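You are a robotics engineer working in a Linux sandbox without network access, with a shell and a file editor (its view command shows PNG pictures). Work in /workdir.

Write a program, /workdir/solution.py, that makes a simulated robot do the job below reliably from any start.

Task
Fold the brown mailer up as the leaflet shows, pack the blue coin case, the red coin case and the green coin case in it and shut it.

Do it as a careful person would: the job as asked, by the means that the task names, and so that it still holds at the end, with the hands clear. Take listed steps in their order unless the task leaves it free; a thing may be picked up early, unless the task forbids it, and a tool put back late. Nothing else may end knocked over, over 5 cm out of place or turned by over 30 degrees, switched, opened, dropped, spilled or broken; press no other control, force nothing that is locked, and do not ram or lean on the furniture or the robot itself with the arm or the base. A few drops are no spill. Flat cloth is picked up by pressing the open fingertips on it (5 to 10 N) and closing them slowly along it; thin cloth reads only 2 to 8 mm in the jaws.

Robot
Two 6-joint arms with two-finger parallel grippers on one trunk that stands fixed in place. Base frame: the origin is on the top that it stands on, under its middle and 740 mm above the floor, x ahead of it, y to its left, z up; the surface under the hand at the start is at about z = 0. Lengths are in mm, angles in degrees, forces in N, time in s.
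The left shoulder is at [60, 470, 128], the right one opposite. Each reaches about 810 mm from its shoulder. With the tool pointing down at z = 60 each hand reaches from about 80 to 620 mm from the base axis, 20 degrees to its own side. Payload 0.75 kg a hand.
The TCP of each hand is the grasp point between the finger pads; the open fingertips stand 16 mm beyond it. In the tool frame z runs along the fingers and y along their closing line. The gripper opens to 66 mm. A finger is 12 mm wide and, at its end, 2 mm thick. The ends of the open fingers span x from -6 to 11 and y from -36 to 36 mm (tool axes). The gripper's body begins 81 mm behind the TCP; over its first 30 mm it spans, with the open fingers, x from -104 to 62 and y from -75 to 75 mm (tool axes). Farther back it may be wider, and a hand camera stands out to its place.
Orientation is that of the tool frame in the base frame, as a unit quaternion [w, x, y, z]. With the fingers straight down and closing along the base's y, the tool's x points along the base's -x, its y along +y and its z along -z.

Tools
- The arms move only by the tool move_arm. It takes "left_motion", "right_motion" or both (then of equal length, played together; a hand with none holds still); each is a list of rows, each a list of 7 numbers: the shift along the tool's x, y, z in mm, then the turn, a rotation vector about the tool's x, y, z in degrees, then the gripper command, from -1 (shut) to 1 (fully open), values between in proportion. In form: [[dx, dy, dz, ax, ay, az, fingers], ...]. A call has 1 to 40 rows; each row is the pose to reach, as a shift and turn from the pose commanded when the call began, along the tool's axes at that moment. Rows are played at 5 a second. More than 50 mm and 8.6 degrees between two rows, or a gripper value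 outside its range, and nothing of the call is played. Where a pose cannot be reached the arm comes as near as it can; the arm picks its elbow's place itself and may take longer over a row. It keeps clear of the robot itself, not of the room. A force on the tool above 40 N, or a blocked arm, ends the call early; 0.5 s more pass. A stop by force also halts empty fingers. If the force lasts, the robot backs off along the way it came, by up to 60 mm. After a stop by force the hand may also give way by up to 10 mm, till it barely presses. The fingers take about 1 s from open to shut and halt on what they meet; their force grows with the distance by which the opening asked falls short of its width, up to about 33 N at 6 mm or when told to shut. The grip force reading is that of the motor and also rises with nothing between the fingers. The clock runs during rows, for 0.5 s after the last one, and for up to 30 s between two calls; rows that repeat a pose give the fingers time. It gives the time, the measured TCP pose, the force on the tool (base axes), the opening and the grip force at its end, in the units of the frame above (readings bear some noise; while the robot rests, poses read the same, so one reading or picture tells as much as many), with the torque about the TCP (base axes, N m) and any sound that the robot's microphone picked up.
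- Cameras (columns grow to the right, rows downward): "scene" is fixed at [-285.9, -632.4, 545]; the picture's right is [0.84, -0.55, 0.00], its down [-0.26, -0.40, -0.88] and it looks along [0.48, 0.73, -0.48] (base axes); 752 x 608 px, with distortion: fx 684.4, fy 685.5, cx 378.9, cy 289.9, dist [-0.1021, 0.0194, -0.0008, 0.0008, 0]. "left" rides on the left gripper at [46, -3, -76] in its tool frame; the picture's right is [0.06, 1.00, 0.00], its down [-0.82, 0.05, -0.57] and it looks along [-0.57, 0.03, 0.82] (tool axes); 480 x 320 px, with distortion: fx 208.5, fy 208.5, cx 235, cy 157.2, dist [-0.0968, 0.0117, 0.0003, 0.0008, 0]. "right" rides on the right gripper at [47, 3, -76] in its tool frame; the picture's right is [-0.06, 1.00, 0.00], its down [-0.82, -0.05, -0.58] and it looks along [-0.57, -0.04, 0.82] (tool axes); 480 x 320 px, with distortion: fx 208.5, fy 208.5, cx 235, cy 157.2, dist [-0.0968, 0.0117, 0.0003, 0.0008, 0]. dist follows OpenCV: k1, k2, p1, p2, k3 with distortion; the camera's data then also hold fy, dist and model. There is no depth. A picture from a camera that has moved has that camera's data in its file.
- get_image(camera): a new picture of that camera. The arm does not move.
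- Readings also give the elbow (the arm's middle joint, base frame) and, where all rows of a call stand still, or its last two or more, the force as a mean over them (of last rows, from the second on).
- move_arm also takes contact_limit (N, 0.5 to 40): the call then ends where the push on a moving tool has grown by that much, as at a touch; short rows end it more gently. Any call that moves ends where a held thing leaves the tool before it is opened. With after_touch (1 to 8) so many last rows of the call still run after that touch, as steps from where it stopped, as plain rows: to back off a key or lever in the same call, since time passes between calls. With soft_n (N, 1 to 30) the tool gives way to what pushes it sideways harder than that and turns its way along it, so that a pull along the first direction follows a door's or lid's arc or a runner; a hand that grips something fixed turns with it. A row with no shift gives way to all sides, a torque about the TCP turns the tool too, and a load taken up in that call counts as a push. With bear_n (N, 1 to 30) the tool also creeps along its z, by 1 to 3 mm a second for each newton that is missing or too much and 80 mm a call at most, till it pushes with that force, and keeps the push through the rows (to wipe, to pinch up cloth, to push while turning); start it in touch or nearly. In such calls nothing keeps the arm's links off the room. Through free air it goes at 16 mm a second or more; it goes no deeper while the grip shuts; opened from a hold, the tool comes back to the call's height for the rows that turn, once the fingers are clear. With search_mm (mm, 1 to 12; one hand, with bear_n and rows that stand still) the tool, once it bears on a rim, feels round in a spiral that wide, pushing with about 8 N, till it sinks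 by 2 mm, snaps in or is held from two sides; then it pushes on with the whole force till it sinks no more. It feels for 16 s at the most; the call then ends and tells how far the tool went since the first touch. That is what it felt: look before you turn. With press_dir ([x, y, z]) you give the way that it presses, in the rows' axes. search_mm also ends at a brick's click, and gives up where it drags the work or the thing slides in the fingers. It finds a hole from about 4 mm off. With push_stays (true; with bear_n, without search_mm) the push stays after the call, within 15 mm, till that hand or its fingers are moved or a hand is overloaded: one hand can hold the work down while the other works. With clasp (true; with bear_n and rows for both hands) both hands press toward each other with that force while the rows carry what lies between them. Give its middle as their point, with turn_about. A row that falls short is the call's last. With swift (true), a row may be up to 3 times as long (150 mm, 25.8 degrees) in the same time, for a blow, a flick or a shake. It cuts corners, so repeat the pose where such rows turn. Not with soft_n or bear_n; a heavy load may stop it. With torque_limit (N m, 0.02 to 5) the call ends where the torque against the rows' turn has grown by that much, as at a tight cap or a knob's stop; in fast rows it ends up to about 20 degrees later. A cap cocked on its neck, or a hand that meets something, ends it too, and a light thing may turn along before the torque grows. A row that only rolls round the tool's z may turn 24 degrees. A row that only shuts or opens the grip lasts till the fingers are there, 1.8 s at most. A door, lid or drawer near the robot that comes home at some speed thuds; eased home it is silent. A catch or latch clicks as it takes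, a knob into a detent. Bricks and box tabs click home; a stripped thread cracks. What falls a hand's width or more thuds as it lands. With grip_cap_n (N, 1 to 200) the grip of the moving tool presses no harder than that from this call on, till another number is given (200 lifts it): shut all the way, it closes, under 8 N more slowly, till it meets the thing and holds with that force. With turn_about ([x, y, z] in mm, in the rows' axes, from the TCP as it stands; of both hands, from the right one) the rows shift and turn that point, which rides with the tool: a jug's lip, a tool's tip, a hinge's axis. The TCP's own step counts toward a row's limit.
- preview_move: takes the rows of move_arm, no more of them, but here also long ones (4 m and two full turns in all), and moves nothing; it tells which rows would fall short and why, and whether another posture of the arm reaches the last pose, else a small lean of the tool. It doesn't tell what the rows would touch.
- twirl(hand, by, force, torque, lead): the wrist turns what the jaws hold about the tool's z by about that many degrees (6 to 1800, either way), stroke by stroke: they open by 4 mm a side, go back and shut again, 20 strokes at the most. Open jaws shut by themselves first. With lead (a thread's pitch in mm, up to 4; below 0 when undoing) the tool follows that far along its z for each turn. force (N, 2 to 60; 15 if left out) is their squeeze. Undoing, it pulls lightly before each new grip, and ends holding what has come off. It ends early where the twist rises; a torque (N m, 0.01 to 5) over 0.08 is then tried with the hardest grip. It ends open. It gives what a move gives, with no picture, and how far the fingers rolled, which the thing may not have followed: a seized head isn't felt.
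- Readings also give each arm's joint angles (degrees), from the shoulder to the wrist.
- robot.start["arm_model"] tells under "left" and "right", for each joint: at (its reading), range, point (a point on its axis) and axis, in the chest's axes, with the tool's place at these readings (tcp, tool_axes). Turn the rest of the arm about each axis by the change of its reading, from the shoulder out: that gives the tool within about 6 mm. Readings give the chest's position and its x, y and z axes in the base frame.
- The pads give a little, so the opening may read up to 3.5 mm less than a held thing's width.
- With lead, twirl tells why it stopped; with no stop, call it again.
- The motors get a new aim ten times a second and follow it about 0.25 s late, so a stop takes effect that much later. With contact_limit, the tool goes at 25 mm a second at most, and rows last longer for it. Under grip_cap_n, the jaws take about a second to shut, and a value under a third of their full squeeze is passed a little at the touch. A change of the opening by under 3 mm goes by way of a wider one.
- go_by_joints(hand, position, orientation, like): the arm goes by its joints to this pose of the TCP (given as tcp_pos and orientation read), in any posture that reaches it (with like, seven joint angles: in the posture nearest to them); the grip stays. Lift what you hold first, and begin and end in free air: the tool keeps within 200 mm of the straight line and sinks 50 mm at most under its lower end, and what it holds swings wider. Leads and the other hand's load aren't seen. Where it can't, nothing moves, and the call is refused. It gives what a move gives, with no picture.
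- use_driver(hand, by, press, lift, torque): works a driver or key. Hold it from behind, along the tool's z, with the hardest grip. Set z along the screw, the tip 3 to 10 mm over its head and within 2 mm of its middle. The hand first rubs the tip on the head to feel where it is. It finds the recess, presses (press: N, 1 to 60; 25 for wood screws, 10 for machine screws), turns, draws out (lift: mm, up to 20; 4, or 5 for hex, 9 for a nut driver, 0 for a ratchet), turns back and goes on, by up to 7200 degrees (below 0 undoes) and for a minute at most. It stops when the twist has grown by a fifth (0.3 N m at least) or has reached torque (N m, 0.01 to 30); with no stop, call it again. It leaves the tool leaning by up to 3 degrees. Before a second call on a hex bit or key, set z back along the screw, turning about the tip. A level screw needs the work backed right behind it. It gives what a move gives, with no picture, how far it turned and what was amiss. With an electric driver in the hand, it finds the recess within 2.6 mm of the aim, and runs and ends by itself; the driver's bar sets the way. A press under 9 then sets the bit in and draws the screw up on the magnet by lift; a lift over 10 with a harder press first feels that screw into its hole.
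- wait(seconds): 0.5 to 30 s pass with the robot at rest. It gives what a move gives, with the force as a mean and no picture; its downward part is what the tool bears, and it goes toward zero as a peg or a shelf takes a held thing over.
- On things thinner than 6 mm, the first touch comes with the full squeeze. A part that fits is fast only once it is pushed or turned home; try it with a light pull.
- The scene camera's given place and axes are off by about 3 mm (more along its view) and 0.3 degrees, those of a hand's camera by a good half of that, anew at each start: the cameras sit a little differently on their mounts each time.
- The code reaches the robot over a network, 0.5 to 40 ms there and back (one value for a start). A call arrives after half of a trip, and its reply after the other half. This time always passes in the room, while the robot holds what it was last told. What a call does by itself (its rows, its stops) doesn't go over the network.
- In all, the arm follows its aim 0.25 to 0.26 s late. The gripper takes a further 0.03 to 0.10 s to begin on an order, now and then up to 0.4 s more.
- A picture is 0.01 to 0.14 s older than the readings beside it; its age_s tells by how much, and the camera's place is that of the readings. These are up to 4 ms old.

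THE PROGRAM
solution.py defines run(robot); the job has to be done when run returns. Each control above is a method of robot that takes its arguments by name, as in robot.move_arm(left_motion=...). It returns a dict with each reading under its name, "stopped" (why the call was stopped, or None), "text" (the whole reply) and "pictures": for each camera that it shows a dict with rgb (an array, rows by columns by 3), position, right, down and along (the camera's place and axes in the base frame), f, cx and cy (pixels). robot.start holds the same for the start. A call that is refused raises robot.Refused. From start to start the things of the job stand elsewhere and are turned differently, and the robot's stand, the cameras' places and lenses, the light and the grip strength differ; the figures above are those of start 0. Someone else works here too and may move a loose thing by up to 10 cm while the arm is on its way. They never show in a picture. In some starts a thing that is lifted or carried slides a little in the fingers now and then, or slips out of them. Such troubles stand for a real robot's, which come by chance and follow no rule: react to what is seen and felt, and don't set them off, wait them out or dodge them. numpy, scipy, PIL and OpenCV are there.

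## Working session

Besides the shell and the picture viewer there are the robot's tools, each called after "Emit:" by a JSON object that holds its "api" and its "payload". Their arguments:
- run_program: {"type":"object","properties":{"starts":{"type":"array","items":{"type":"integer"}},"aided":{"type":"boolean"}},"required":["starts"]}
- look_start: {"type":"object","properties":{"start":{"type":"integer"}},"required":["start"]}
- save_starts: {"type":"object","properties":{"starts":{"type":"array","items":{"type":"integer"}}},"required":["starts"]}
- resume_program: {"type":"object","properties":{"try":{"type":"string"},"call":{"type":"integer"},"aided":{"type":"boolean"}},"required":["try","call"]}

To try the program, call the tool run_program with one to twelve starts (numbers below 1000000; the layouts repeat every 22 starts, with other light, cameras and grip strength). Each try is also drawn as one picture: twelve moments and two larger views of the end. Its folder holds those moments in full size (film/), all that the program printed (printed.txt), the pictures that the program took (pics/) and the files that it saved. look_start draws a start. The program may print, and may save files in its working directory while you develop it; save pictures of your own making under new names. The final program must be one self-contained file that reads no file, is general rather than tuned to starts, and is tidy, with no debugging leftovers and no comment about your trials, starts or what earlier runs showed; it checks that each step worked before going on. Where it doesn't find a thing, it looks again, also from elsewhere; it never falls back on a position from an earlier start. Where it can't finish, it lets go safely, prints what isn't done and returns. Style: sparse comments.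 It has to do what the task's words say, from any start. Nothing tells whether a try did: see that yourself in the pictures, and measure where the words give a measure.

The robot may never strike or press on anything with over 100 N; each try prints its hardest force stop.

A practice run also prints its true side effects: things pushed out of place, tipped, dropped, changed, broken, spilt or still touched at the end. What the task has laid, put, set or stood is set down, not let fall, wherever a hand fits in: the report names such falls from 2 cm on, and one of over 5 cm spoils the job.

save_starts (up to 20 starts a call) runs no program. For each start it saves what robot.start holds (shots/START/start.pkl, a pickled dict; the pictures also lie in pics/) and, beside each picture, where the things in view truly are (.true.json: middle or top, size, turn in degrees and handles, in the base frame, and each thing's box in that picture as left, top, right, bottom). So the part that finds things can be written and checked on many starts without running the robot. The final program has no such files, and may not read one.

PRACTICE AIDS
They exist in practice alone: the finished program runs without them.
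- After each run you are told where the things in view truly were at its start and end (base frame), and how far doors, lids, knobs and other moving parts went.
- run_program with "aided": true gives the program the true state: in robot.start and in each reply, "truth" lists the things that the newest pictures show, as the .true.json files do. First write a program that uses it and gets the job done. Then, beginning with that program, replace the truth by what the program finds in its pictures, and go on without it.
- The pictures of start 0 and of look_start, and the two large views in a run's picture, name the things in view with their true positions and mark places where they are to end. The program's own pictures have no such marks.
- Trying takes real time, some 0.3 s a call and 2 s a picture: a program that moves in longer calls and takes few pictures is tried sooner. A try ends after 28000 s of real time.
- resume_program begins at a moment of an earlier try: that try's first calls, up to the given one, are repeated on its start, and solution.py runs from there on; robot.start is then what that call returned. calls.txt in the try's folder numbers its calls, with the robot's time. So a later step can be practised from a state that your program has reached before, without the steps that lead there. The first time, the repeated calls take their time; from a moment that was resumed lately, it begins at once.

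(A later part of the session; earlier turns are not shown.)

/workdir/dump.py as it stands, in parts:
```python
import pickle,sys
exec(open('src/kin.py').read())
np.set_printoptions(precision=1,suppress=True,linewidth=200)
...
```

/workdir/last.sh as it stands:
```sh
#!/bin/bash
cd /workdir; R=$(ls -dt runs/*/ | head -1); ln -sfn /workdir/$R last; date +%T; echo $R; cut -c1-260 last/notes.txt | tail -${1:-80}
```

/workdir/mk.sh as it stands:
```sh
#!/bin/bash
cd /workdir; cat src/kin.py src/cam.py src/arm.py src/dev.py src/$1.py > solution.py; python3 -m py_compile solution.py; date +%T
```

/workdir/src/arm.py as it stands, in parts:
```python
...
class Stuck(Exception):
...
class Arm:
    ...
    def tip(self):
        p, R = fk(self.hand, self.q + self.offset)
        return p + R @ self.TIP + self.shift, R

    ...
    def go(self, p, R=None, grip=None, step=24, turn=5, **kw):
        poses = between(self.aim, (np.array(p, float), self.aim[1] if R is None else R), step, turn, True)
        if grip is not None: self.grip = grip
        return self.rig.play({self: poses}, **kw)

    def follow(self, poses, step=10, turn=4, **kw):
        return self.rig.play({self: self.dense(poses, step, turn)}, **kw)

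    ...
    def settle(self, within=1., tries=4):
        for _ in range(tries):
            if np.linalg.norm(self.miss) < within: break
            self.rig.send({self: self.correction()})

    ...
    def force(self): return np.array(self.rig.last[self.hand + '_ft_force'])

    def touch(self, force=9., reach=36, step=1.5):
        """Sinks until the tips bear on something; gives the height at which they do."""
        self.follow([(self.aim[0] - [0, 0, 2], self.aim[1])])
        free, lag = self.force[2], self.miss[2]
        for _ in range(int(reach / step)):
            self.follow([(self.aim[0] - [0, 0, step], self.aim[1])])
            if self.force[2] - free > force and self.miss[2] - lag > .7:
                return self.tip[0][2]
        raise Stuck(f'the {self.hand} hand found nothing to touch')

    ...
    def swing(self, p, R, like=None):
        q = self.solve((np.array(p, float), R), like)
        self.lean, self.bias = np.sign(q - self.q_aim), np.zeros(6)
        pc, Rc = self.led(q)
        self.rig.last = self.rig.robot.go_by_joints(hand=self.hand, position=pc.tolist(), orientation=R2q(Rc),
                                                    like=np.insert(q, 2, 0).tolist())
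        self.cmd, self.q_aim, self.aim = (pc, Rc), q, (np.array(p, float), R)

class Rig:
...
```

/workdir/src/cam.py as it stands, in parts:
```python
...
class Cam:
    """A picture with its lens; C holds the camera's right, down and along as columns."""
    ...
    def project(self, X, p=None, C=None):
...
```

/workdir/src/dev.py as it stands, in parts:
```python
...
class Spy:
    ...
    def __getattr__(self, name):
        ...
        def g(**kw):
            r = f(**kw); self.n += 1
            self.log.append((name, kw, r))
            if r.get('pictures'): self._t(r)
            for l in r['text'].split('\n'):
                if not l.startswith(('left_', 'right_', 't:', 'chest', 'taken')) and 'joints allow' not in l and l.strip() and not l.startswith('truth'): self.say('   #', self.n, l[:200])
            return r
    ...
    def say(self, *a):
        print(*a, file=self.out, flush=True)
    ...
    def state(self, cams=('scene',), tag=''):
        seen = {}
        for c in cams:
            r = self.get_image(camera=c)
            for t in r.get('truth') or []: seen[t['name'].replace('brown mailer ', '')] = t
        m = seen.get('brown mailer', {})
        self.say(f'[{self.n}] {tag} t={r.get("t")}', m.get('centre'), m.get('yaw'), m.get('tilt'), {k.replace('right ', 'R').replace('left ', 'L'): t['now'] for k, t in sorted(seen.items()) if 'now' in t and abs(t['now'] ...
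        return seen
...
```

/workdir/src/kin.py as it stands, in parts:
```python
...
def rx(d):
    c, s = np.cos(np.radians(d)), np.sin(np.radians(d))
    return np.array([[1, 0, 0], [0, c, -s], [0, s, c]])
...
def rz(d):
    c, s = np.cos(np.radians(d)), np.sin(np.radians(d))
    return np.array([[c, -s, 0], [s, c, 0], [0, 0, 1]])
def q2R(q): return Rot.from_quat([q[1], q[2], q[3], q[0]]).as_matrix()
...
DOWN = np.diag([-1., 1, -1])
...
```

```bash
cd /workdir; ./last.sh
```

```text
18:53:35
runs/009_start7/
touch right 2.610337926410752 [142.5  91.5  -6.1] [-0.9 -5.2 11. ]
touch left 3.2070890666326157 [  1.4 183.8  -2.7] [ 0.8  4.6 22.4]
[-112.9   43.8    2.3] [-4.9 -7.8 -2.5]
20 [-106.6   44.8   21.8] [-1.2 -0.3 -6.3]
[28] 20 t=None [130.0, 154.0, 2.0] -86.0 0 {}
45 [-93.8  46.1  40.8] [-1.5 -0.4 -6.4]
[30] 45 t=None [130.0, 154.0, 2.0] -86.0 0 {}
70 [-73.8  44.4  47.1] [-1.  -2.8 -3.9]
[32] 70 t=None [130.0, 154.0, 2.0] -86.0 0 {}
[34] released from 70 t=None [130.0, 154.0, 2.0] -86.0 0 {}
90 [-62.9  45.2  48.3] [ 0.  -0.8 -5.1]
[38] at 90 t=None [130.0, 154.0, 2.0] -86.0 0 {}
[41] released from 90 t=None [130.0, 154.0, 2.0] -86.0 0 {}
110 [-43.7  45.   44.6] [-0.3 -3.8  1.2]
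[45] at 110 t=None [130.0, 154.0, 2.0] -86.0 0 {}
[48] released from 110 t=None [130.0, 154.0, 2.0] -86.0 0 {}
130 [-30.9  46.1  36.4] [-1.5 -1.5  4.3]
[52] at 130 t=None [130.0, 154.0, 2.0] -86.0 0 {}
[55] released from 130 t=None [130.0, 154.0, 2.0] -86.0 0 {}
150 [-17.3  45.7  26.3] [-0.2 -1.6  4.2]
[59] at 150 t=None [130.0, 154.0, 2.0] -86.0 0 {}
[62] released from 150 t=None [130.0, 154.0, 2.0] -86.0 0 {}
[64] 10 s t=None [130.0, 154.0, 2.0] -86.0 0 {}
[67] 40 s t=None [130.0, 155.0, 2.0] -86.0 0 {}
touch left -2.4406296155725418 [137.  151.2   1.9] [-0.5  3.4 13.7]
touch right 5.394260029853205 [147.8 -73.7  -3.4] [0.5 1.5 3.5]
[   1.6 -203.4    3.5] [-1.6 -8.8 -0.4]
20 [   1.5 -200.7   19.3] [ 0.5 -0.6 -5.2]
[93] 20 t=None [130.0, 152.0, 2.0] -86.0 0 {}
45 [  -0.3 -188.3   39.6] [-1.9 -8.9 -0.9]
[95] 45 t=None [130.0, 152.0, 2.0] -86.0 0 {}
70 [  -0.9 -169.7   46.4] [-1.5 -9.2 -0.2]
[97] 70 t=None [130.0, 152.0, 2.0] -86.0 0 {}
[99] released t=None [130.0, 152.0, 2.0] -86.0 0 {}
-190 [  -0.2 -188.6   11.5] [-0.5 -9.3 -0.1]
[102] -190 t=None [130.0, 152.0, 2.0] -86.0 0 {}
-165 [  -1.5 -164.2   17.2] [-1.6 -9.  -0.6]
[104] -165 t=None [130.0, 152.0, 2.0] -86.0 0 {}
-150 [  -0.5 -147.7   28.2] [ -2.3 -10.1  -1.4]
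[106] -150 t=None [130.0, 152.0, 2.0] -86.0 0 {}
-130 [  -0.9 -128.4   37.6] [ -1.6 -11.   -0.4]
[108] -130 t=None [130.0, 152.0, 2.0] -86.0 0 {}
-110 [  -1.8 -108.2   42.5] [ -1.5 -12.3  -1.6]
[111] -110 t=None [130.0, 152.0, 2.0] -86.0 0 {}
-98 [ -0.9 -96.8  44.6] [ -0.9 -12.6  -0.9]
[114] -98 t=None [130.0, 152.0, 2.0] -86.0 0 {}
[117] released t=None [130.0, 152.0, 2.0] -86.0 0 {}
```

```bash
cd /workdir; python3 - <<'EOF'
s=open('src/arm.py').read()
a=s.index("        self.follow([(self.aim[0] - [0, 0, 2]"); b=s.index("        raise Stuck(f'the {self.hand} hand found nothing")
s=s[:a]+"""        for _ in range(int(reach / step)):
            self.follow([(self.aim[0] - [0, 0, step], self.aim[1])])
            if self.force[2] > force:
                return self.tip[0][2]
"""+s[b:]
open('src/arm.py','w').write(s)
EOF
cat > src/e4.py <<'EOF'
def main(robot):
    rig=Rig(robot); L,R=rig.left,rig.right; say=robot.say
    L.shift=np.array([0,0,-2.]); R.shift=np.array([2,0,-5.])
    L.swing([200,260,170],DOWN); R.swing([250,-100,150],DOWN)
    B=rz(5.3);c0=np.array([127,150.3,0]); W=lambda u,v,z:B@[u,v,z]+c0
    loc=lambda A:B.T@(A.tip[0]-c0)
    def zero(A,z,f=8):
        z0=A.touch(f)-z; A.shift[2]-=z0; A.aim=(A.aim[0]-[0,0,z0],A.aim[1]); say('touch',A.hand,z0,A.aim[0],A.force)
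    def st(cam,tag):
        s=robot.state((cam,),tag)
        if 'brown mailer' in s: c0[:2]=s['brown mailer']['centre'][:2]
        return s
    L.go(W(10,0,60),B@DOWN,grip=-1); L.go(W(10,0,8)); zero(L,3,14)
    Rr=B@DOWN
    R.go(W(0,-218,60),Rr,grip=-1)
    for pre in (5,8):
        R.go(W(0,-218,6)); R.settle(); zero(R,0,8); zz=R.aim[0][2]
        R.go(W(0,-210+pre,zz-1),step=3); say(loc(R),R.force)
        for a,b in((3,21),(24,45),(48,75)):
            R.follow([(W(0,-154-(56-pre)*np.cos(np.radians(t))+t*.03,-2+54*np.sin(np.radians(t))-(0 if t<40 else (t-40)*.25)),Rr) for t in np.arange(a,b+1,3)])
            say(b,loc(R),R.force); s=st('right',f'{b}')
        R.go(W(0,-225,45)); s=st('right','released')
        if s.get('right inner wall',{}).get('now',0)>8: break
    else: return
    R.go(W(0,-218,6))
    for v,z in((-165,8),(-135,25),(-110,36),(-95,40)):
        R.go(W(0,v,z),step=8); say(v,loc(R),R.force); st('right',f'{v}')
    R.go(W(0,-200,50)); robot.state(('right','scene'),'released')
    robot.wait(seconds=20); st('right','20 s')
EOF
./mk.sh e4
```

```text
18:54:06
```

Emit:
{"api": "run_program", "payload": {"starts": [7], "aided": true}}

```text
start 7: the program ran to its end; ended at 38 s after 36 calls; force stops 1, the hardest at 40 N; side effects: sale mailer is still touched; sale mailer right inner is still touched; picture: runs/010_start7/film.png
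truly, at the start (base frame, mm): brown mailer middle [127.0, 150.0, 2.0], turned -85.0 degrees; blue coin case middle [214.0, -195.0, 12.0], turned 118.0 degrees; brown mailer inside top [131.0, 151.0, 3.0], turned -85.0 degrees; red coin case middle [137.0, -232.0, 12.0], turned 110.0 degrees; green coin case middle [60.0, -268.0, 12.0], turned 121.0 degrees; brown mailer right lid wing middle [305.0, 63.0, 2.0], turned to -0.0 degrees (shut 90.0, open 0.0); brown mailer right back ear middle [221.0, 44.0, 2.0], turned to -0.0 degrees (shut 90.0, open 0.0); brown tray middle [460.0, -230.0, 15.0], turned -90.0 degrees; brown mailer right wall top middle [142.0, -4.0, 2.0], turned to -0.0 degrees (shut 90.0, open 0.0); brown mailer right outer wall middle [139.0, 28.0, 2.0], turned to 0.0 degrees (shut 90.0, open 0.0); brown mailer right inner wall middle [145.0, -35.0, 2.0], turned to -0.0 degrees (shut 90.0, open 0.0); brown mailer lid middle [294.0, 166.0, 2.0], turned to 0.4 degrees (shut 90.0, open 0.0); brown mailer back wall middle [212.0, 158.0, 2.0], turned to 0.2 degrees (shut 90.0, open 0.0); red cloth middle [432.0, 130.0, 10.0], its own corners [[385.0, 322.0, 1.0], [374.0, -63.0, 1.0], [503.0, -63.0, 1.0], [478.0, 325.0, 2.0]], 41% lying open; brown mailer tuck flap middle [373.0, 173.0, 3.0], turned to 0.1 degrees (shut 90.0, open 0.0); grey goods tray middle [137.0, -232.0, 6.0], turned 115.0 degrees
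truly, at the end (base frame, mm): brown mailer middle [128.0, 157.0, 2.0], turned -85.0 degrees; blue coin case middle [214.0, -195.0, 12.0], turned 118.0 degrees; red coin case middle [137.0, -232.0, 12.0], turned 110.0 degrees; green coin case middle [60.0, -268.0, 12.0], turned 121.0 degrees; brown mailer right inner wall middle [142.0, 12.0, 38.0], turned to 96.8 degrees (shut 90.0, open 0.0); brown mailer right outer wall middle [140.0, 35.0, 6.0], turned to 7.9 degrees (shut 90.0, open 0.0); brown mailer back wall middle [213.0, 165.0, 2.0], turned to 0.2 degrees (shut 90.0, open 0.0); brown mailer right back ear middle [222.0, 51.0, 2.0], turned to 0.0 degrees (shut 90.0, open 0.0); brown mailer front wall middle [45.0, 148.0, 2.0], turned to 0.2 degrees (shut 90.0, open 0.0); brown mailer right front ear middle [57.0, 35.0, 2.0], turned to 0.0 degrees (shut 90.0, open 0.0); brown mailer left outer wall middle [117.0, 279.0, 2.0], turned to 0.0 degrees (shut 90.0, open 0.0); brown mailer left back ear middle [200.0, 278.0, 2.0], turned to 0.0 degrees (shut 90.0, open 0.0); brown mailer left front ear middle [35.0, 262.0, 2.0], turned to 0.0 degrees (shut 90.0, open 0.0); brown mailer lid middle [295.0, 173.0, 2.0], turned to 0.4 degrees (shut 90.0, open 0.0); brown mailer left wall top middle [114.0, 311.0, 2.0], turned to -0.0 degrees (shut 90.0, open 0.0); brown mailer right lid wing middle [306.0, 70.0, 2.0], turned to -0.0 degrees (shut 90.0, open 0.0)
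truly, parts that move: brown mailer right lid wing turns from 90 (shut) to 0 (open) degrees: -0 at the start, -0 to -0 on the way, -0 at the end; brown mailer right back ear turns from 90 (shut) to 0 (open) degrees: -0 at the start, -0 to -0 on the way, 0 at the end; brown mailer right wall top turns from 90 (shut) to 0 (open) degrees: -0 at the start, -0 to 11 on the way, 9.7 at the end; brown mailer right outer wall turns from 90 (shut) to 0 (open) degrees: 0 at the start, -0.1 to 7.9 on the way, 7.9 at the end; brown mailer right inner wall turns from 90 (shut) to 0 (open) degrees: -0 at the start, -0 to 96.8 on the way, 96.8 at the end; brown mailer lid turns from 90 (shut) to 0 (open) degrees: 0.4 at the start, 0.4 to 0.4 on the way, 0.4 at the end; brown mailer back wall turns from 90 (shut) to 0 (open) degrees: 0.2 at the start, 0.2 to 0.2 on the way, 0.2 at the end; brown mailer tuck flap turns from 90 (shut) to 0 (open) degrees: 0.1 at the start, 0.1 to 0.1 on the way, 0.1 at the end
ERROR
```

```bash
cd /workdir; ./last.sh
```

```text
18:56:52
runs/010_start7/
touch left -0.49974300693878426 [137.  151.2   1. ] [ 0.5 -0.6 14.9]
touch right -3.195375587300372 [147.1 -66.8  -2.8] [ 1.8  2.5 13.2]
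[   1.3 -210.9    0.2] [ -1.6 -20.    4.2]
21 [   1.2 -209.1   13.8] [ -1.4 -11.3  -3.8]
[26] 21 t=None [127.0, 150.0, 2.0] -85.0 0 {'Rinner wall': 7.0, 'Rwall top': 6.4}
45 [   1.7 -197.2   36.1] [ -2.8 -21.7   7.7]
[28] 45 t=None [127.0, 151.0, 2.0] -85.0 0 {'Rinner wall': 29.1, 'Rwall top': 11.0}
75 [   1.6 -164.6   50.3] [ -1.5 -11.4   4.3]
[30] 75 t=None [127.0, 151.0, 2.0] -85.0 0 {'Rinner wall': 79.9, 'Rwall top': 4.7}
[32] released t=None [127.0, 151.0, 2.0] -85.0 0 {'Rinner wall': 37.8, 'Rwall top': 1.1}
-165 [  -1.3 -164.8   10.1] [ -1.4 -10.2   0.5]
[35] -165 t=None [127.0, 151.0, 2.0] -85.0 0 {'Rinner wall': 94.3, 'Rwall top': 9.4}
   # 36 stops so far: 1, the hardest at 40 N
   # 36 stopped in row 7 (right hand): the force on the tool passed its limit at 40 N (the readings are from after the stop) (hand on the other arm); the commanded pose is now the measured one
Traceback (most recent call last):
  File "solution.py", line 311, in run
    try: main(spy)
         ~~~~^^^^^
  File "solution.py", line 340, in main
    R.go(W(0,v,z),step=8); say(v,loc(R),R.force); st('right',f'{v}')
    ~~~~^^^^^^^^^^^^^^^^^
  File "solution.py", line 195, in go
    return self.rig.play({self: poses}, **kw)
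           ~~~~~~~~~~~~~^^^^^^^^^^^^^^^^^^^^^
  File "solution.py", line 242, in play
    return self.send({arm: arm.commands(poses) for arm, poses in paths.items()}, **kw)
           ~~~~~~~~~^^^^^^^^^^^^^^^^^^^^^^^^^^^^^^^^^^^^^^^^^^^^^^^^^^^^^^^^^^^^^^^^^^
  File "solution.py", line 261, in send
    raise Stuck(str(self.last['stopped'] or 'out of reach'))
<run_path>.Stuck: stopped in row 7 (right hand): the force on the tool passed its limit at 40 N (the readings are from after the stop) (hand on the other arm); the commanded pose is now the measured one
```

```bash
cd /workdir; cat > src/e5.py <<'EOF'
def main(robot):
    rig=Rig(robot); L,R=rig.left,rig.right; say=robot.say
    L.shift=np.array([0,0,-2.]); R.shift=np.array([2,0,-3.])
    L.swing([200,260,170],DOWN); R.swing([250,-100,150],DOWN)
    B=rz(5.3);c0=np.array([127,150.3,0]); W=lambda u,v,z:B@[u,v,z]+c0
    loc=lambda A:B.T@(A.tip[0]-c0)
    def zero(A,z,f=8):
        z0=A.touch(f)-z; A.shift[2]-=z0; A.aim=(A.aim[0]-[0,0,z0],A.aim[1]); say('touch',A.hand,z0,A.aim[0],A.force)
    def st(cam,tag):
        s=robot.state((cam,),tag)
        if 'brown mailer' in s: c0[:2]=s['brown mailer']['centre'][:2]
        return s
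    Rh=B@rx(20)@rz(90)@DOWN
    R.go(W(-10,-70,60),Rh,grip=-1); R.go(W(-10,-70,10)); zero(R,3,11)
    Rl=B@rz(-90)@DOWN; V=70
    L.go(W(-121,V,60),Rl,grip=-1)
    def arc(th,r,off=0):
        t=np.radians(th); return W(-55.5-r*np.cos(t)-off*np.sin(t),V,1.5+r*np.sin(t)-off*np.cos(t))
    for pre in (5,8):
        L.go(W(-121,V,6)); L.settle(); zero(L,0,8); zz=L.aim[0][2]
        L.go(W(-114+pre,V,zz-1),step=3); say(loc(L),L.force)
        for a,b in((3,75),):
            L.follow([(W(-55.5-(58.5-pre)*np.cos(np.radians(t))+t*.03,V,-2+56*np.sin(np.radians(t))-(0 if t<40 else (t-40)*.25)),Rl) for t in np.arange(a,b+1,3)])
            say(b,loc(L),L.force); s=st('left',f'{b}')
        L.go(W(-125,V,45)); s=st('left','released')
        if s.get('front wall',{}).get('now',0)>8: break
    else: return
    for th,hold in((100,0),(100,10),(125,0),(150,0),(168,0),(168,10)):
        L.follow([(arc(t,45,4+max(0,110-t)*.1),Rl) for t in np.arange(50,th+1e-3,(th-50)/10)]); say(th,loc(L),L.force)
        if hold: robot.wait(seconds=hold)
        st('left',f'at {th}')
        L.follow([(arc(t,47,9),Rl) for t in np.arange(th,60,-10)])
        L.go(W(-118,V,45))
        st('left',f'released from {th}')
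    robot.wait(seconds=10); st('left','10 s')
    robot.wait(seconds=30); st('left','40 s')
    robot.wait(seconds=30); robot.wait(seconds=30); robot.state(('left','scene'),'100 s')
EOF
./mk.sh e5
```

```text
18:57:11
```

Emit:
{"api": "run_program", "payload": {"starts": [7], "aided": true}}

```text
start 7: the program ran to its end; ended at 53 s after 39 calls; force stops 0; side effects: sale mailer is still touched; picture: runs/011_start7/film.png
truly, at the start (base frame, mm): brown mailer middle [127.0, 150.0, 2.0], turned -85.0 degrees; blue coin case middle [214.0, -195.0, 12.0], turned 118.0 degrees; brown mailer inside top [131.0, 151.0, 3.0], turned -85.0 degrees; red coin case middle [137.0, -232.0, 12.0], turned 110.0 degrees; green coin case middle [60.0, -268.0, 12.0], turned 121.0 degrees; brown mailer right lid wing middle [305.0, 63.0, 2.0], turned to -0.0 degrees (shut 90.0, open 0.0); brown mailer right back ear middle [221.0, 44.0, 2.0], turned to -0.0 degrees (shut 90.0, open 0.0); brown tray middle [460.0, -230.0, 15.0], turned -90.0 degrees; brown mailer right wall top middle [142.0, -4.0, 2.0], turned to -0.0 degrees (shut 90.0, open 0.0); brown mailer right outer wall middle [139.0, 28.0, 2.0], turned to 0.0 degrees (shut 90.0, open 0.0); brown mailer right inner wall middle [145.0, -35.0, 2.0], turned to -0.0 degrees (shut 90.0, open 0.0); brown mailer lid middle [294.0, 166.0, 2.0], turned to 0.4 degrees (shut 90.0, open 0.0); brown mailer back wall middle [212.0, 158.0, 2.0], turned to 0.2 degrees (shut 90.0, open 0.0); red cloth middle [432.0, 130.0, 10.0], its own corners [[385.0, 322.0, 1.0], [374.0, -63.0, 1.0], [503.0, -63.0, 1.0], [478.0, 325.0, 2.0]], 41% lying open; brown mailer tuck flap middle [373.0, 173.0, 3.0], turned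 to 0.1 degrees (shut 90.0, open 0.0); grey goods tray middle [137.0, -232.0, 6.0], turned 115.0 degrees
truly, at the end (base frame, mm): brown mailer middle [136.0, 153.0, 2.0], turned -89.0 degrees; blue coin case middle [214.0, -195.0, 12.0], turned 118.0 degrees; red coin case middle [137.0, -232.0, 12.0], turned 110.0 degrees; green coin case middle [60.0, -268.0, 12.0], turned 121.0 degrees; brown mailer right outer wall middle [138.0, 30.0, 2.0], turned to 0.0 degrees (shut 90.0, open 0.0); brown mailer right wall top middle [139.0, -2.0, 2.0], turned to -0.0 degrees (shut 90.0, open 0.0); brown mailer right front ear middle [55.0, 37.0, 2.0], turned to 0.0 degrees (shut 90.0, open 0.0); brown mailer left front ear middle [50.0, 265.0, 2.0], turned to 0.0 degrees (shut 90.0, open 0.0); brown mailer front wall middle [52.0, 151.0, 2.0], turned to 0.9 degrees (shut 90.0, open 0.0); brown mailer right back ear middle [221.0, 40.0, 2.0], turned to 0.0 degrees (shut 90.0, open 0.0); brown mailer right inner wall middle [139.0, -34.0, 2.0], turned to -0.0 degrees (shut 90.0, open 0.0); brown mailer back wall middle [220.0, 154.0, 2.0], turned to 0.2 degrees (shut 90.0, open 0.0); brown mailer left outer wall middle [133.0, 275.0, 2.0], turned to -0.0 degrees (shut 90.0, open 0.0); brown mailer left wall top middle [133.0, 307.0, 2.0], turned to 0.0 degrees (shut 90.0, open 0.0); brown mailer right lid wing middle [306.0, 53.0, 2.0], turned to -0.0 degrees (shut 90.0, open 0.0); brown mailer left inner wall middle [132.0, 339.0, 2.0], turned to 0.0 degrees (shut 90.0, open 0.0)
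truly, parts that move: brown mailer right lid wing turns from 90 (shut) to 0 (open) degrees: -0 at the start, -0 to -0 on the way, -0 at the end; brown mailer right back ear turns from 90 (shut) to 0 (open) degrees: -0 at the start, -0 to -0 on the way, 0 at the end; brown mailer right wall top turns from 90 (shut) to 0 (open) degrees: -0 at the start, -0 to -0 on the way, -0 at the end; brown mailer right outer wall turns from 90 (shut) to 0 (open) degrees: 0 at the start, 0 to 0 on the way, 0 at the end; brown mailer right inner wall turns from 90 (shut) to 0 (open) degrees: -0 at the start, -0 to -0 on the way, -0 at the end; brown mailer lid turns from 90 (shut) to 0 (open) degrees: 0.4 at the start, 0.4 to 0.4 on the way, 0.4 at the end; brown mailer back wall turns from 90 (shut) to 0 (open) degrees: 0.2 at the start, 0.2 to 0.2 on the way, 0.2 at the end; brown mailer tuck flap turns from 90 (shut) to 0 (open) degrees: 0.1 at the start, 0.1 to 0.1 on the way, 0.1 at the end
```

```bash
cd /workdir; ./last.sh
```

```text
18:59:31
runs/011_start7/
touch right 3.636208422284218 [123.5  79.7  -4.1] [-0.6 -3.2 12.1]
touch left 0.0033897424315405544 [  0.1 208.8  -0. ] [ 0.8  0.6 11.6]
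[-109.5   69.5    0.9] [-3.7 -4.9 -2.7]
75 [-66.3  67.8  46.5] [ 0.2 -7.6 -2. ]
[22] 75 t=None [132.0, 153.0, 2.0] -87.0 0 {}
[24] released t=None [132.0, 153.0, 2.0] -87.0 0 {}
touch left -0.12400018909628585 [  5.1 211.5  -1.4] [-1.6 -0.4 15.5]
[-110.3   69.5    0.4] [-7.8 -4.4 -1.6]
75 [-65.6  68.1  45.7] [-0.1 -1.8 -4.1]
[37] 75 t=None [136.0, 153.0, 2.0] -89.0 0 {'front wall': 0.9}
[39] released t=None [136.0, 153.0, 2.0] -89.0 0 {'front wall': 0.9}
```

```bash
cd /workdir; cat > an7.py <<'EOF'
import pickle,sys
exec(open('src/kin.py').read());exec(open('src/cam.py').read())
log=pickle.load(open('runs/006_start7/log.pkl','rb'))
out=[]
for n,kw,r in log:
    if 'right_tcp_pos' in r: last=r
    if n=='get_image':
        cam=Cam(r['pictures']['left']); p=np.array(last['right_tcp_pos'])+[2,0,-4]; R=q2R(last['right_orientation'])
        ax=0 if abs(R[0,0])>.7 else 1
        Z,X=np.meshgrid(np.arange(-170,30,.25),np.arange(-120,100,.25),indexing='ij')
        P=p+X[...,None]*R[:,ax]+Z[...,None]*R[:,2]
        uv=cam.project(P).astype(np.float32)
        im=cv2.remap(cam.rgb,uv[...,0],uv[...,1],cv2.INTER_CUBIC); im=(255*(im/255.)**.55).astype(np.uint8)
        for z in range(-160,30,20):
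            cv2.putText(im,str(z),(0,(z+170)*4),0,.5,(0,0,255))
            for x in range(-100,100,20): cv2.circle(im,((x+120)*4,(z+170)*4),2,(0,255,255),-1)
        for x in range(-100,100,20): cv2.putText(im,str(x),((x+120)*4,795),0,.5,(0,0,255))
        out.append(im)
cv2.imwrite('v/a.png',np.hstack(out[2:])[...,::-1])
EOF
python3 an7.py
```

```text
(no output)
```

View /workdir/v/a.png

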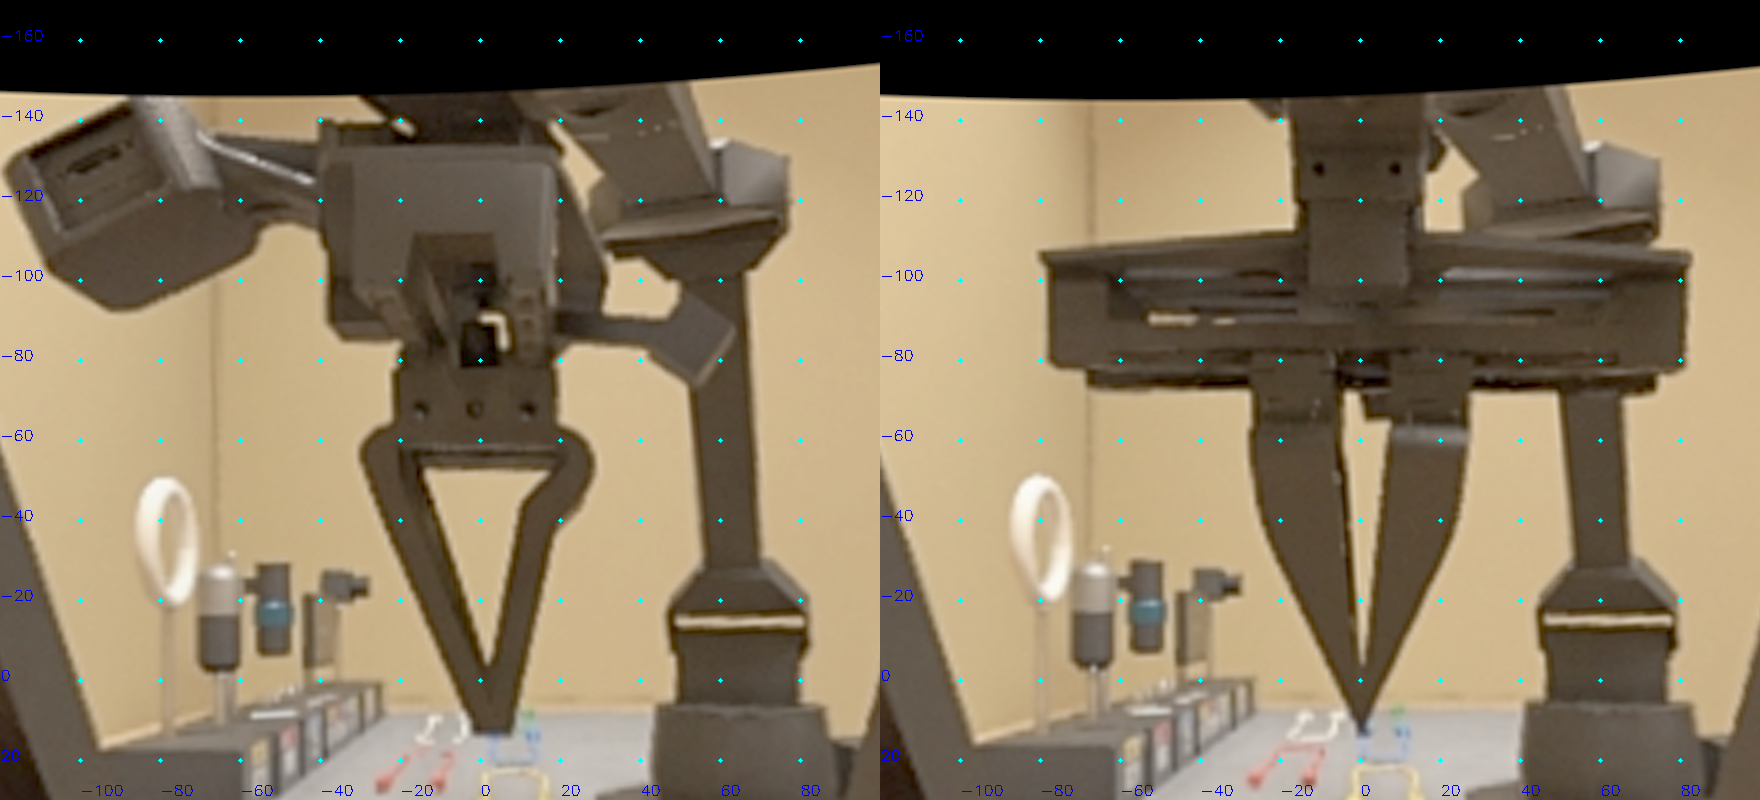

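```bash
cd /workdir; cat > src/e5.py <<'EOF'
def main(robot):
    rig=Rig(robot); L,R=rig.left,rig.right; say=robot.say
    L.shift=np.array([0,0,-2.]); R.shift=np.array([2,0,-3.])
    L.swing([200,260,170],DOWN); R.swing([250,-100,150],DOWN)
    B=rz(5.3);c0=np.array([127,150.3,0]); W=lambda u,v,z:B@[u,v,z]+c0
    loc=lambda A:B.T@(A.tip[0]-c0)
    def zero(A,z,f=8):
        z0=A.touch(f)-z; A.shift[2]-=z0; A.aim=(A.aim[0]-[0,0,z0],A.aim[1]); say('touch',A.hand,z0,A.aim[0],A.force)
    def st(cam,tag):
        s=robot.state((cam,),tag)
        if 'brown mailer' in s: c0[:2]=s['brown mailer']['centre'][:2]
        return s
    L.go(W(0,80,60),B@rz(-90)@DOWN,grip=1); L.go(W(0,80,8)); zero(L,3,14)
    Rr=B@DOWN
    R.go(W(0,-218,60),Rr,grip=-1)
    for pre in (5,8):
        R.go(W(0,-218,6)); R.settle(); zero(R,0,8); zz=R.aim[0][2]
        R.go(W(0,-210+pre,zz-1),step=3); say(loc(R),R.force)
        for a,b in((3,57),):
            R.follow([(W(0,-154-(56-pre)*np.cos(np.radians(t))+t*.03,-2+54*np.sin(np.radians(t))-(0 if t<40 else (t-40)*.25)),Rr) for t in np.arange(a,b+1,3)])
            say(b,loc(R),R.force); s=st('right',f'{b}')
        R.go(W(0,-225,45)); s=st('right','released')
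        if s.get('right inner wall',{}).get('now',0)>8: break
    else: return
    def arc(th,r,off=0):
        t=np.radians(th); return W(0,-156-r*np.cos(t)-off*np.sin(t),4+r*np.sin(t)-off*np.cos(t))
    R.go(W(0,-220,8))
    for th,hold in((100,0),(100,10),(125,0),(150,0),(170,0),(170,10)):
        R.follow([(arc(t,40,4+max(0,110-t)*.1),Rr) for t in np.arange(30,th+1e-3,(th-30)/12)]); say(th,loc(R),R.force)
        if hold: robot.wait(seconds=hold)
        st('right',f'at {th}')
        R.follow([(arc(t,44,9),Rr) for t in np.arange(th,40,-10)])
        R.go(W(0,-220,25))
        st('right',f'released from {th}')
    robot.wait(seconds=10); st('right','10 s')
    robot.wait(seconds=30); robot.state(('right','scene'),'40 s')
EOF
./mk.sh e5
```

```text
19:00:19
```

Emit:
{"api": "run_program", "payload": {"starts": [7], "aided": true}}

```text
start 7: the program ran to its end; ended at 137 s after 65 calls; force stops 0; side effects: sale mailer is still touched; picture: runs/012_start7/film.png
truly, at the start (base frame, mm): brown mailer middle [127.0, 150.0, 2.0], turned -85.0 degrees; blue coin case middle [214.0, -195.0, 12.0], turned 118.0 degrees; brown mailer inside top [131.0, 151.0, 3.0], turned -85.0 degrees; red coin case middle [137.0, -232.0, 12.0], turned 110.0 degrees; green coin case middle [60.0, -268.0, 12.0], turned 121.0 degrees; brown mailer right lid wing middle [305.0, 63.0, 2.0], turned to -0.0 degrees (shut 90.0, open 0.0); brown mailer right back ear middle [221.0, 44.0, 2.0], turned to -0.0 degrees (shut 90.0, open 0.0); brown tray middle [460.0, -230.0, 15.0], turned -90.0 degrees; brown mailer right wall top middle [142.0, -4.0, 2.0], turned to -0.0 degrees (shut 90.0, open 0.0); brown mailer right outer wall middle [139.0, 28.0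, 2.0], turned to 0.0 degrees (shut 90.0, open 0.0); brown mailer right inner wall middle [145.0, -35.0, 2.0], turned to -0.0 degrees (shut 90.0, open 0.0); brown mailer lid middle [294.0, 166.0, 2.0], turned to 0.4 degrees (shut 90.0, open 0.0); brown mailer back wall middle [212.0, 158.0, 2.0], turned to 0.2 degrees (shut 90.0, open 0.0); red cloth middle [432.0, 130.0, 10.0], its own corners [[385.0, 322.0, 1.0], [374.0, -63.0, 1.0], [503.0, -63.0, 1.0], [478.0, 325.0, 2.0]], 41% lying open; brown mailer tuck flap middle [373.0, 173.0, 3.0], turned to 0.1 degrees (shut 90.0, open 0.0); grey goods tray middle [137.0, -232.0, 6.0], turned 115.0 degrees
truly, at the end (base frame, mm): brown mailer middle [128.0, 150.0, 2.0], turned -85.0 degrees; blue coin case middle [214.0, -195.0, 12.0], turned 118.0 degrees; brown mailer inside top [132.0, 150.0, 3.0], turned -85.0 degrees; red coin case middle [137.0, -232.0, 12.0], turned 110.0 degrees; green coin case middle [60.0, -268.0, 12.0], turned 121.0 degrees; brown mailer left outer wall middle [117.0, 272.0, 2.0], turned to 0.1 degrees (shut 90.0, open 0.0); brown mailer right inner wall middle [143.0, -7.0, 30.0], turned to 90.7 degrees (shut 90.0, open 0.0); brown mailer left wall top middle [114.0, 304.0, 2.0], turned to -0.0 degrees (shut 90.0, open 0.0); brown mailer right wall top middle [142.0, -4.0, 2.0], turned to 1.4 degrees (shut 90.0, open 0.0); brown mailer left front ear middle [35.0, 256.0, 2.0], turned to 0.0 degrees (shut 90.0, open 0.0); brown mailer left back ear middle [201.0, 271.0, 2.0], turned to 0.0 degrees (shut 90.0, open 0.0); brown mailer left inner wall middle [111.0, 336.0, 2.0], turned to -0.0 degrees (shut 90.0, open 0.0); brown mailer right outer wall middle [140.0, 28.0, 2.0], turned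 to -0.0 degrees (shut 90.0, open 0.0); brown mailer front wall middle [44.0, 142.0, 2.0], turned to 0.0 degrees (shut 90.0, open 0.0); brown mailer back wall middle [213.0, 157.0, 2.0], turned to 0.2 degrees (shut 90.0, open 0.0); brown mailer right back ear middle [222.0, 44.0, 2.0], turned to -0.0 degrees (shut 90.0, open 0.0)
truly, parts that move: brown mailer right lid wing turns from 90 (shut) to 0 (open) degrees: -0 at the start, -0 to -0 on the way, -0 at the end; brown mailer right back ear turns from 90 (shut) to 0 (open) degrees: -0 at the start, -0 to -0 on the way, -0 at the end; brown mailer right wall top turns from 90 (shut) to 0 (open) degrees: -0 at the start, -0.4 to 11.6 on the way, 1.4 at the end; brown mailer right outer wall turns from 90 (shut) to 0 (open) degrees: 0 at the start, -0.2 to 8.1 on the way, -0 at the end; brown mailer right inner wall turns from 90 (shut) to 0 (open) degrees: -0 at the start, -0 to 152.3 on the way, 90.7 at the end; brown mailer lid turns from 90 (shut) to 0 (open) degrees: 0.4 at the start, 0.4 to 0.4 on the way, 0.4 at the end; brown mailer back wall turns from 90 (shut) to 0 (open) degrees: 0.2 at the start, 0.2 to 0.2 on the way, 0.2 at the end; brown mailer tuck flap turns from 90 (shut) to 0 (open) degrees: 0.1 at the start, 0.1 to 0.1 on the way, 0.1 at the end
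```

```bash
cd /workdir; ./last.sh
```

```text
19:06:17
runs/012_start7/
touch left -0.7893965905114069 [119.6 230.    2.8] [-2.5  2.  15.2]
touch right -1.0101464994576865 [147.1 -66.8  -5. ] [0.  1.2 9.1]
[   2.5 -211.     0. ] [ -2.7 -21.7  10. ]
57 [   2.7 -181.    49.7] [ -2.1 -15.2   9.3]
[25] 57 t=None [128.0, 150.0, 2.0] -85.0 0 {'Rinner wall': 58.7, 'Rwall top': 4.6}
[27] released t=None [128.0, 150.0, 2.0] -85.0 0 {'Rinner wall': 26.0, 'Rwall top': 0.8}
100 [   1.1 -154.1   49.2] [ -2.  -11.1   0.1]
[30] at 100 t=None [128.0, 150.0, 2.0] -85.0 0 {'Rinner wall': 82.1, 'Router wall': 3.6, 'Rwall top': 11.6}
[33] released from 100 t=None [128.0, 150.0, 2.0] -85.0 0 {'Rinner wall': 39.4, 'Rwall top': 1.3}
100 [  -0.1 -154.    47.9] [ -1.4 -11.5  -0.2]
[36] at 100 t=None [128.0, 150.0, 2.0] -85.0 0 {'Rinner wall': 85.5, 'Router wall': 6.5, 'Rwall top': 10.0}
[39] released from 100 t=None [128.0, 150.0, 2.0] -85.0 0 {'Rinner wall': 49.0, 'Rwall top': 1.4}
125 [  -0.6 -137.4   43.5] [ -2.  -10.5  -0.2]
[41] at 125 t=None [128.0, 150.0, 2.0] -85.0 0 {'Rinner wall': 101.9, 'Router wall': 8.1, 'Rwall top': 9.5}
[44] released from 125 t=None [128.0, 150.0, 2.0] -85.0 0 {'Rinner wall': 52.9}
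150 [   0.9 -124.5   31.8] [ -1.3 -12.4   1.4]
[46] at 150 t=None [128.0, 150.0, 2.0] -85.0 0 {'Rinner wall': 128.6, 'Rwall top': 9.6}
[49] released from 150 t=None [128.0, 150.0, 2.0] -85.0 0 {'Rinner wall': 55.2}
170 [   1.2 -116.    19.7] [ -1.6 -10.6   1.5]
[51] at 170 t=None [128.0, 150.0, 2.0] -85.0 0 {'Rinner wall': 150.0, 'Rwall top': 8.5}
[54] released from 170 t=None [128.0, 150.0, 2.0] -85.0 0 {'Rinner wall': 76.5, 'Rwall top': 1.4}
170 [   0.4 -115.7   20.9] [ -0.8 -10.1   1.7]
[57] at 170 t=None [128.0, 150.0, 2.0] -85.0 0 {'Rinner wall': 152.3, 'Rwall top': 7.0}
[60] released from 170 t=None [128.0, 150.0, 2.0] -85.0 0 {'Rinner wall': 90.8, 'Rwall top': 1.5}
[62] 10 s t=None [128.0, 150.0, 2.0] -85.0 0 {'Rinner wall': 90.8, 'Rwall top': 1.4}
[65] 40 s t=None [128.0, 150.0, 2.0] -85.0 0 {'Rinner wall': 90.7, 'Rwall top': 1.4}
```

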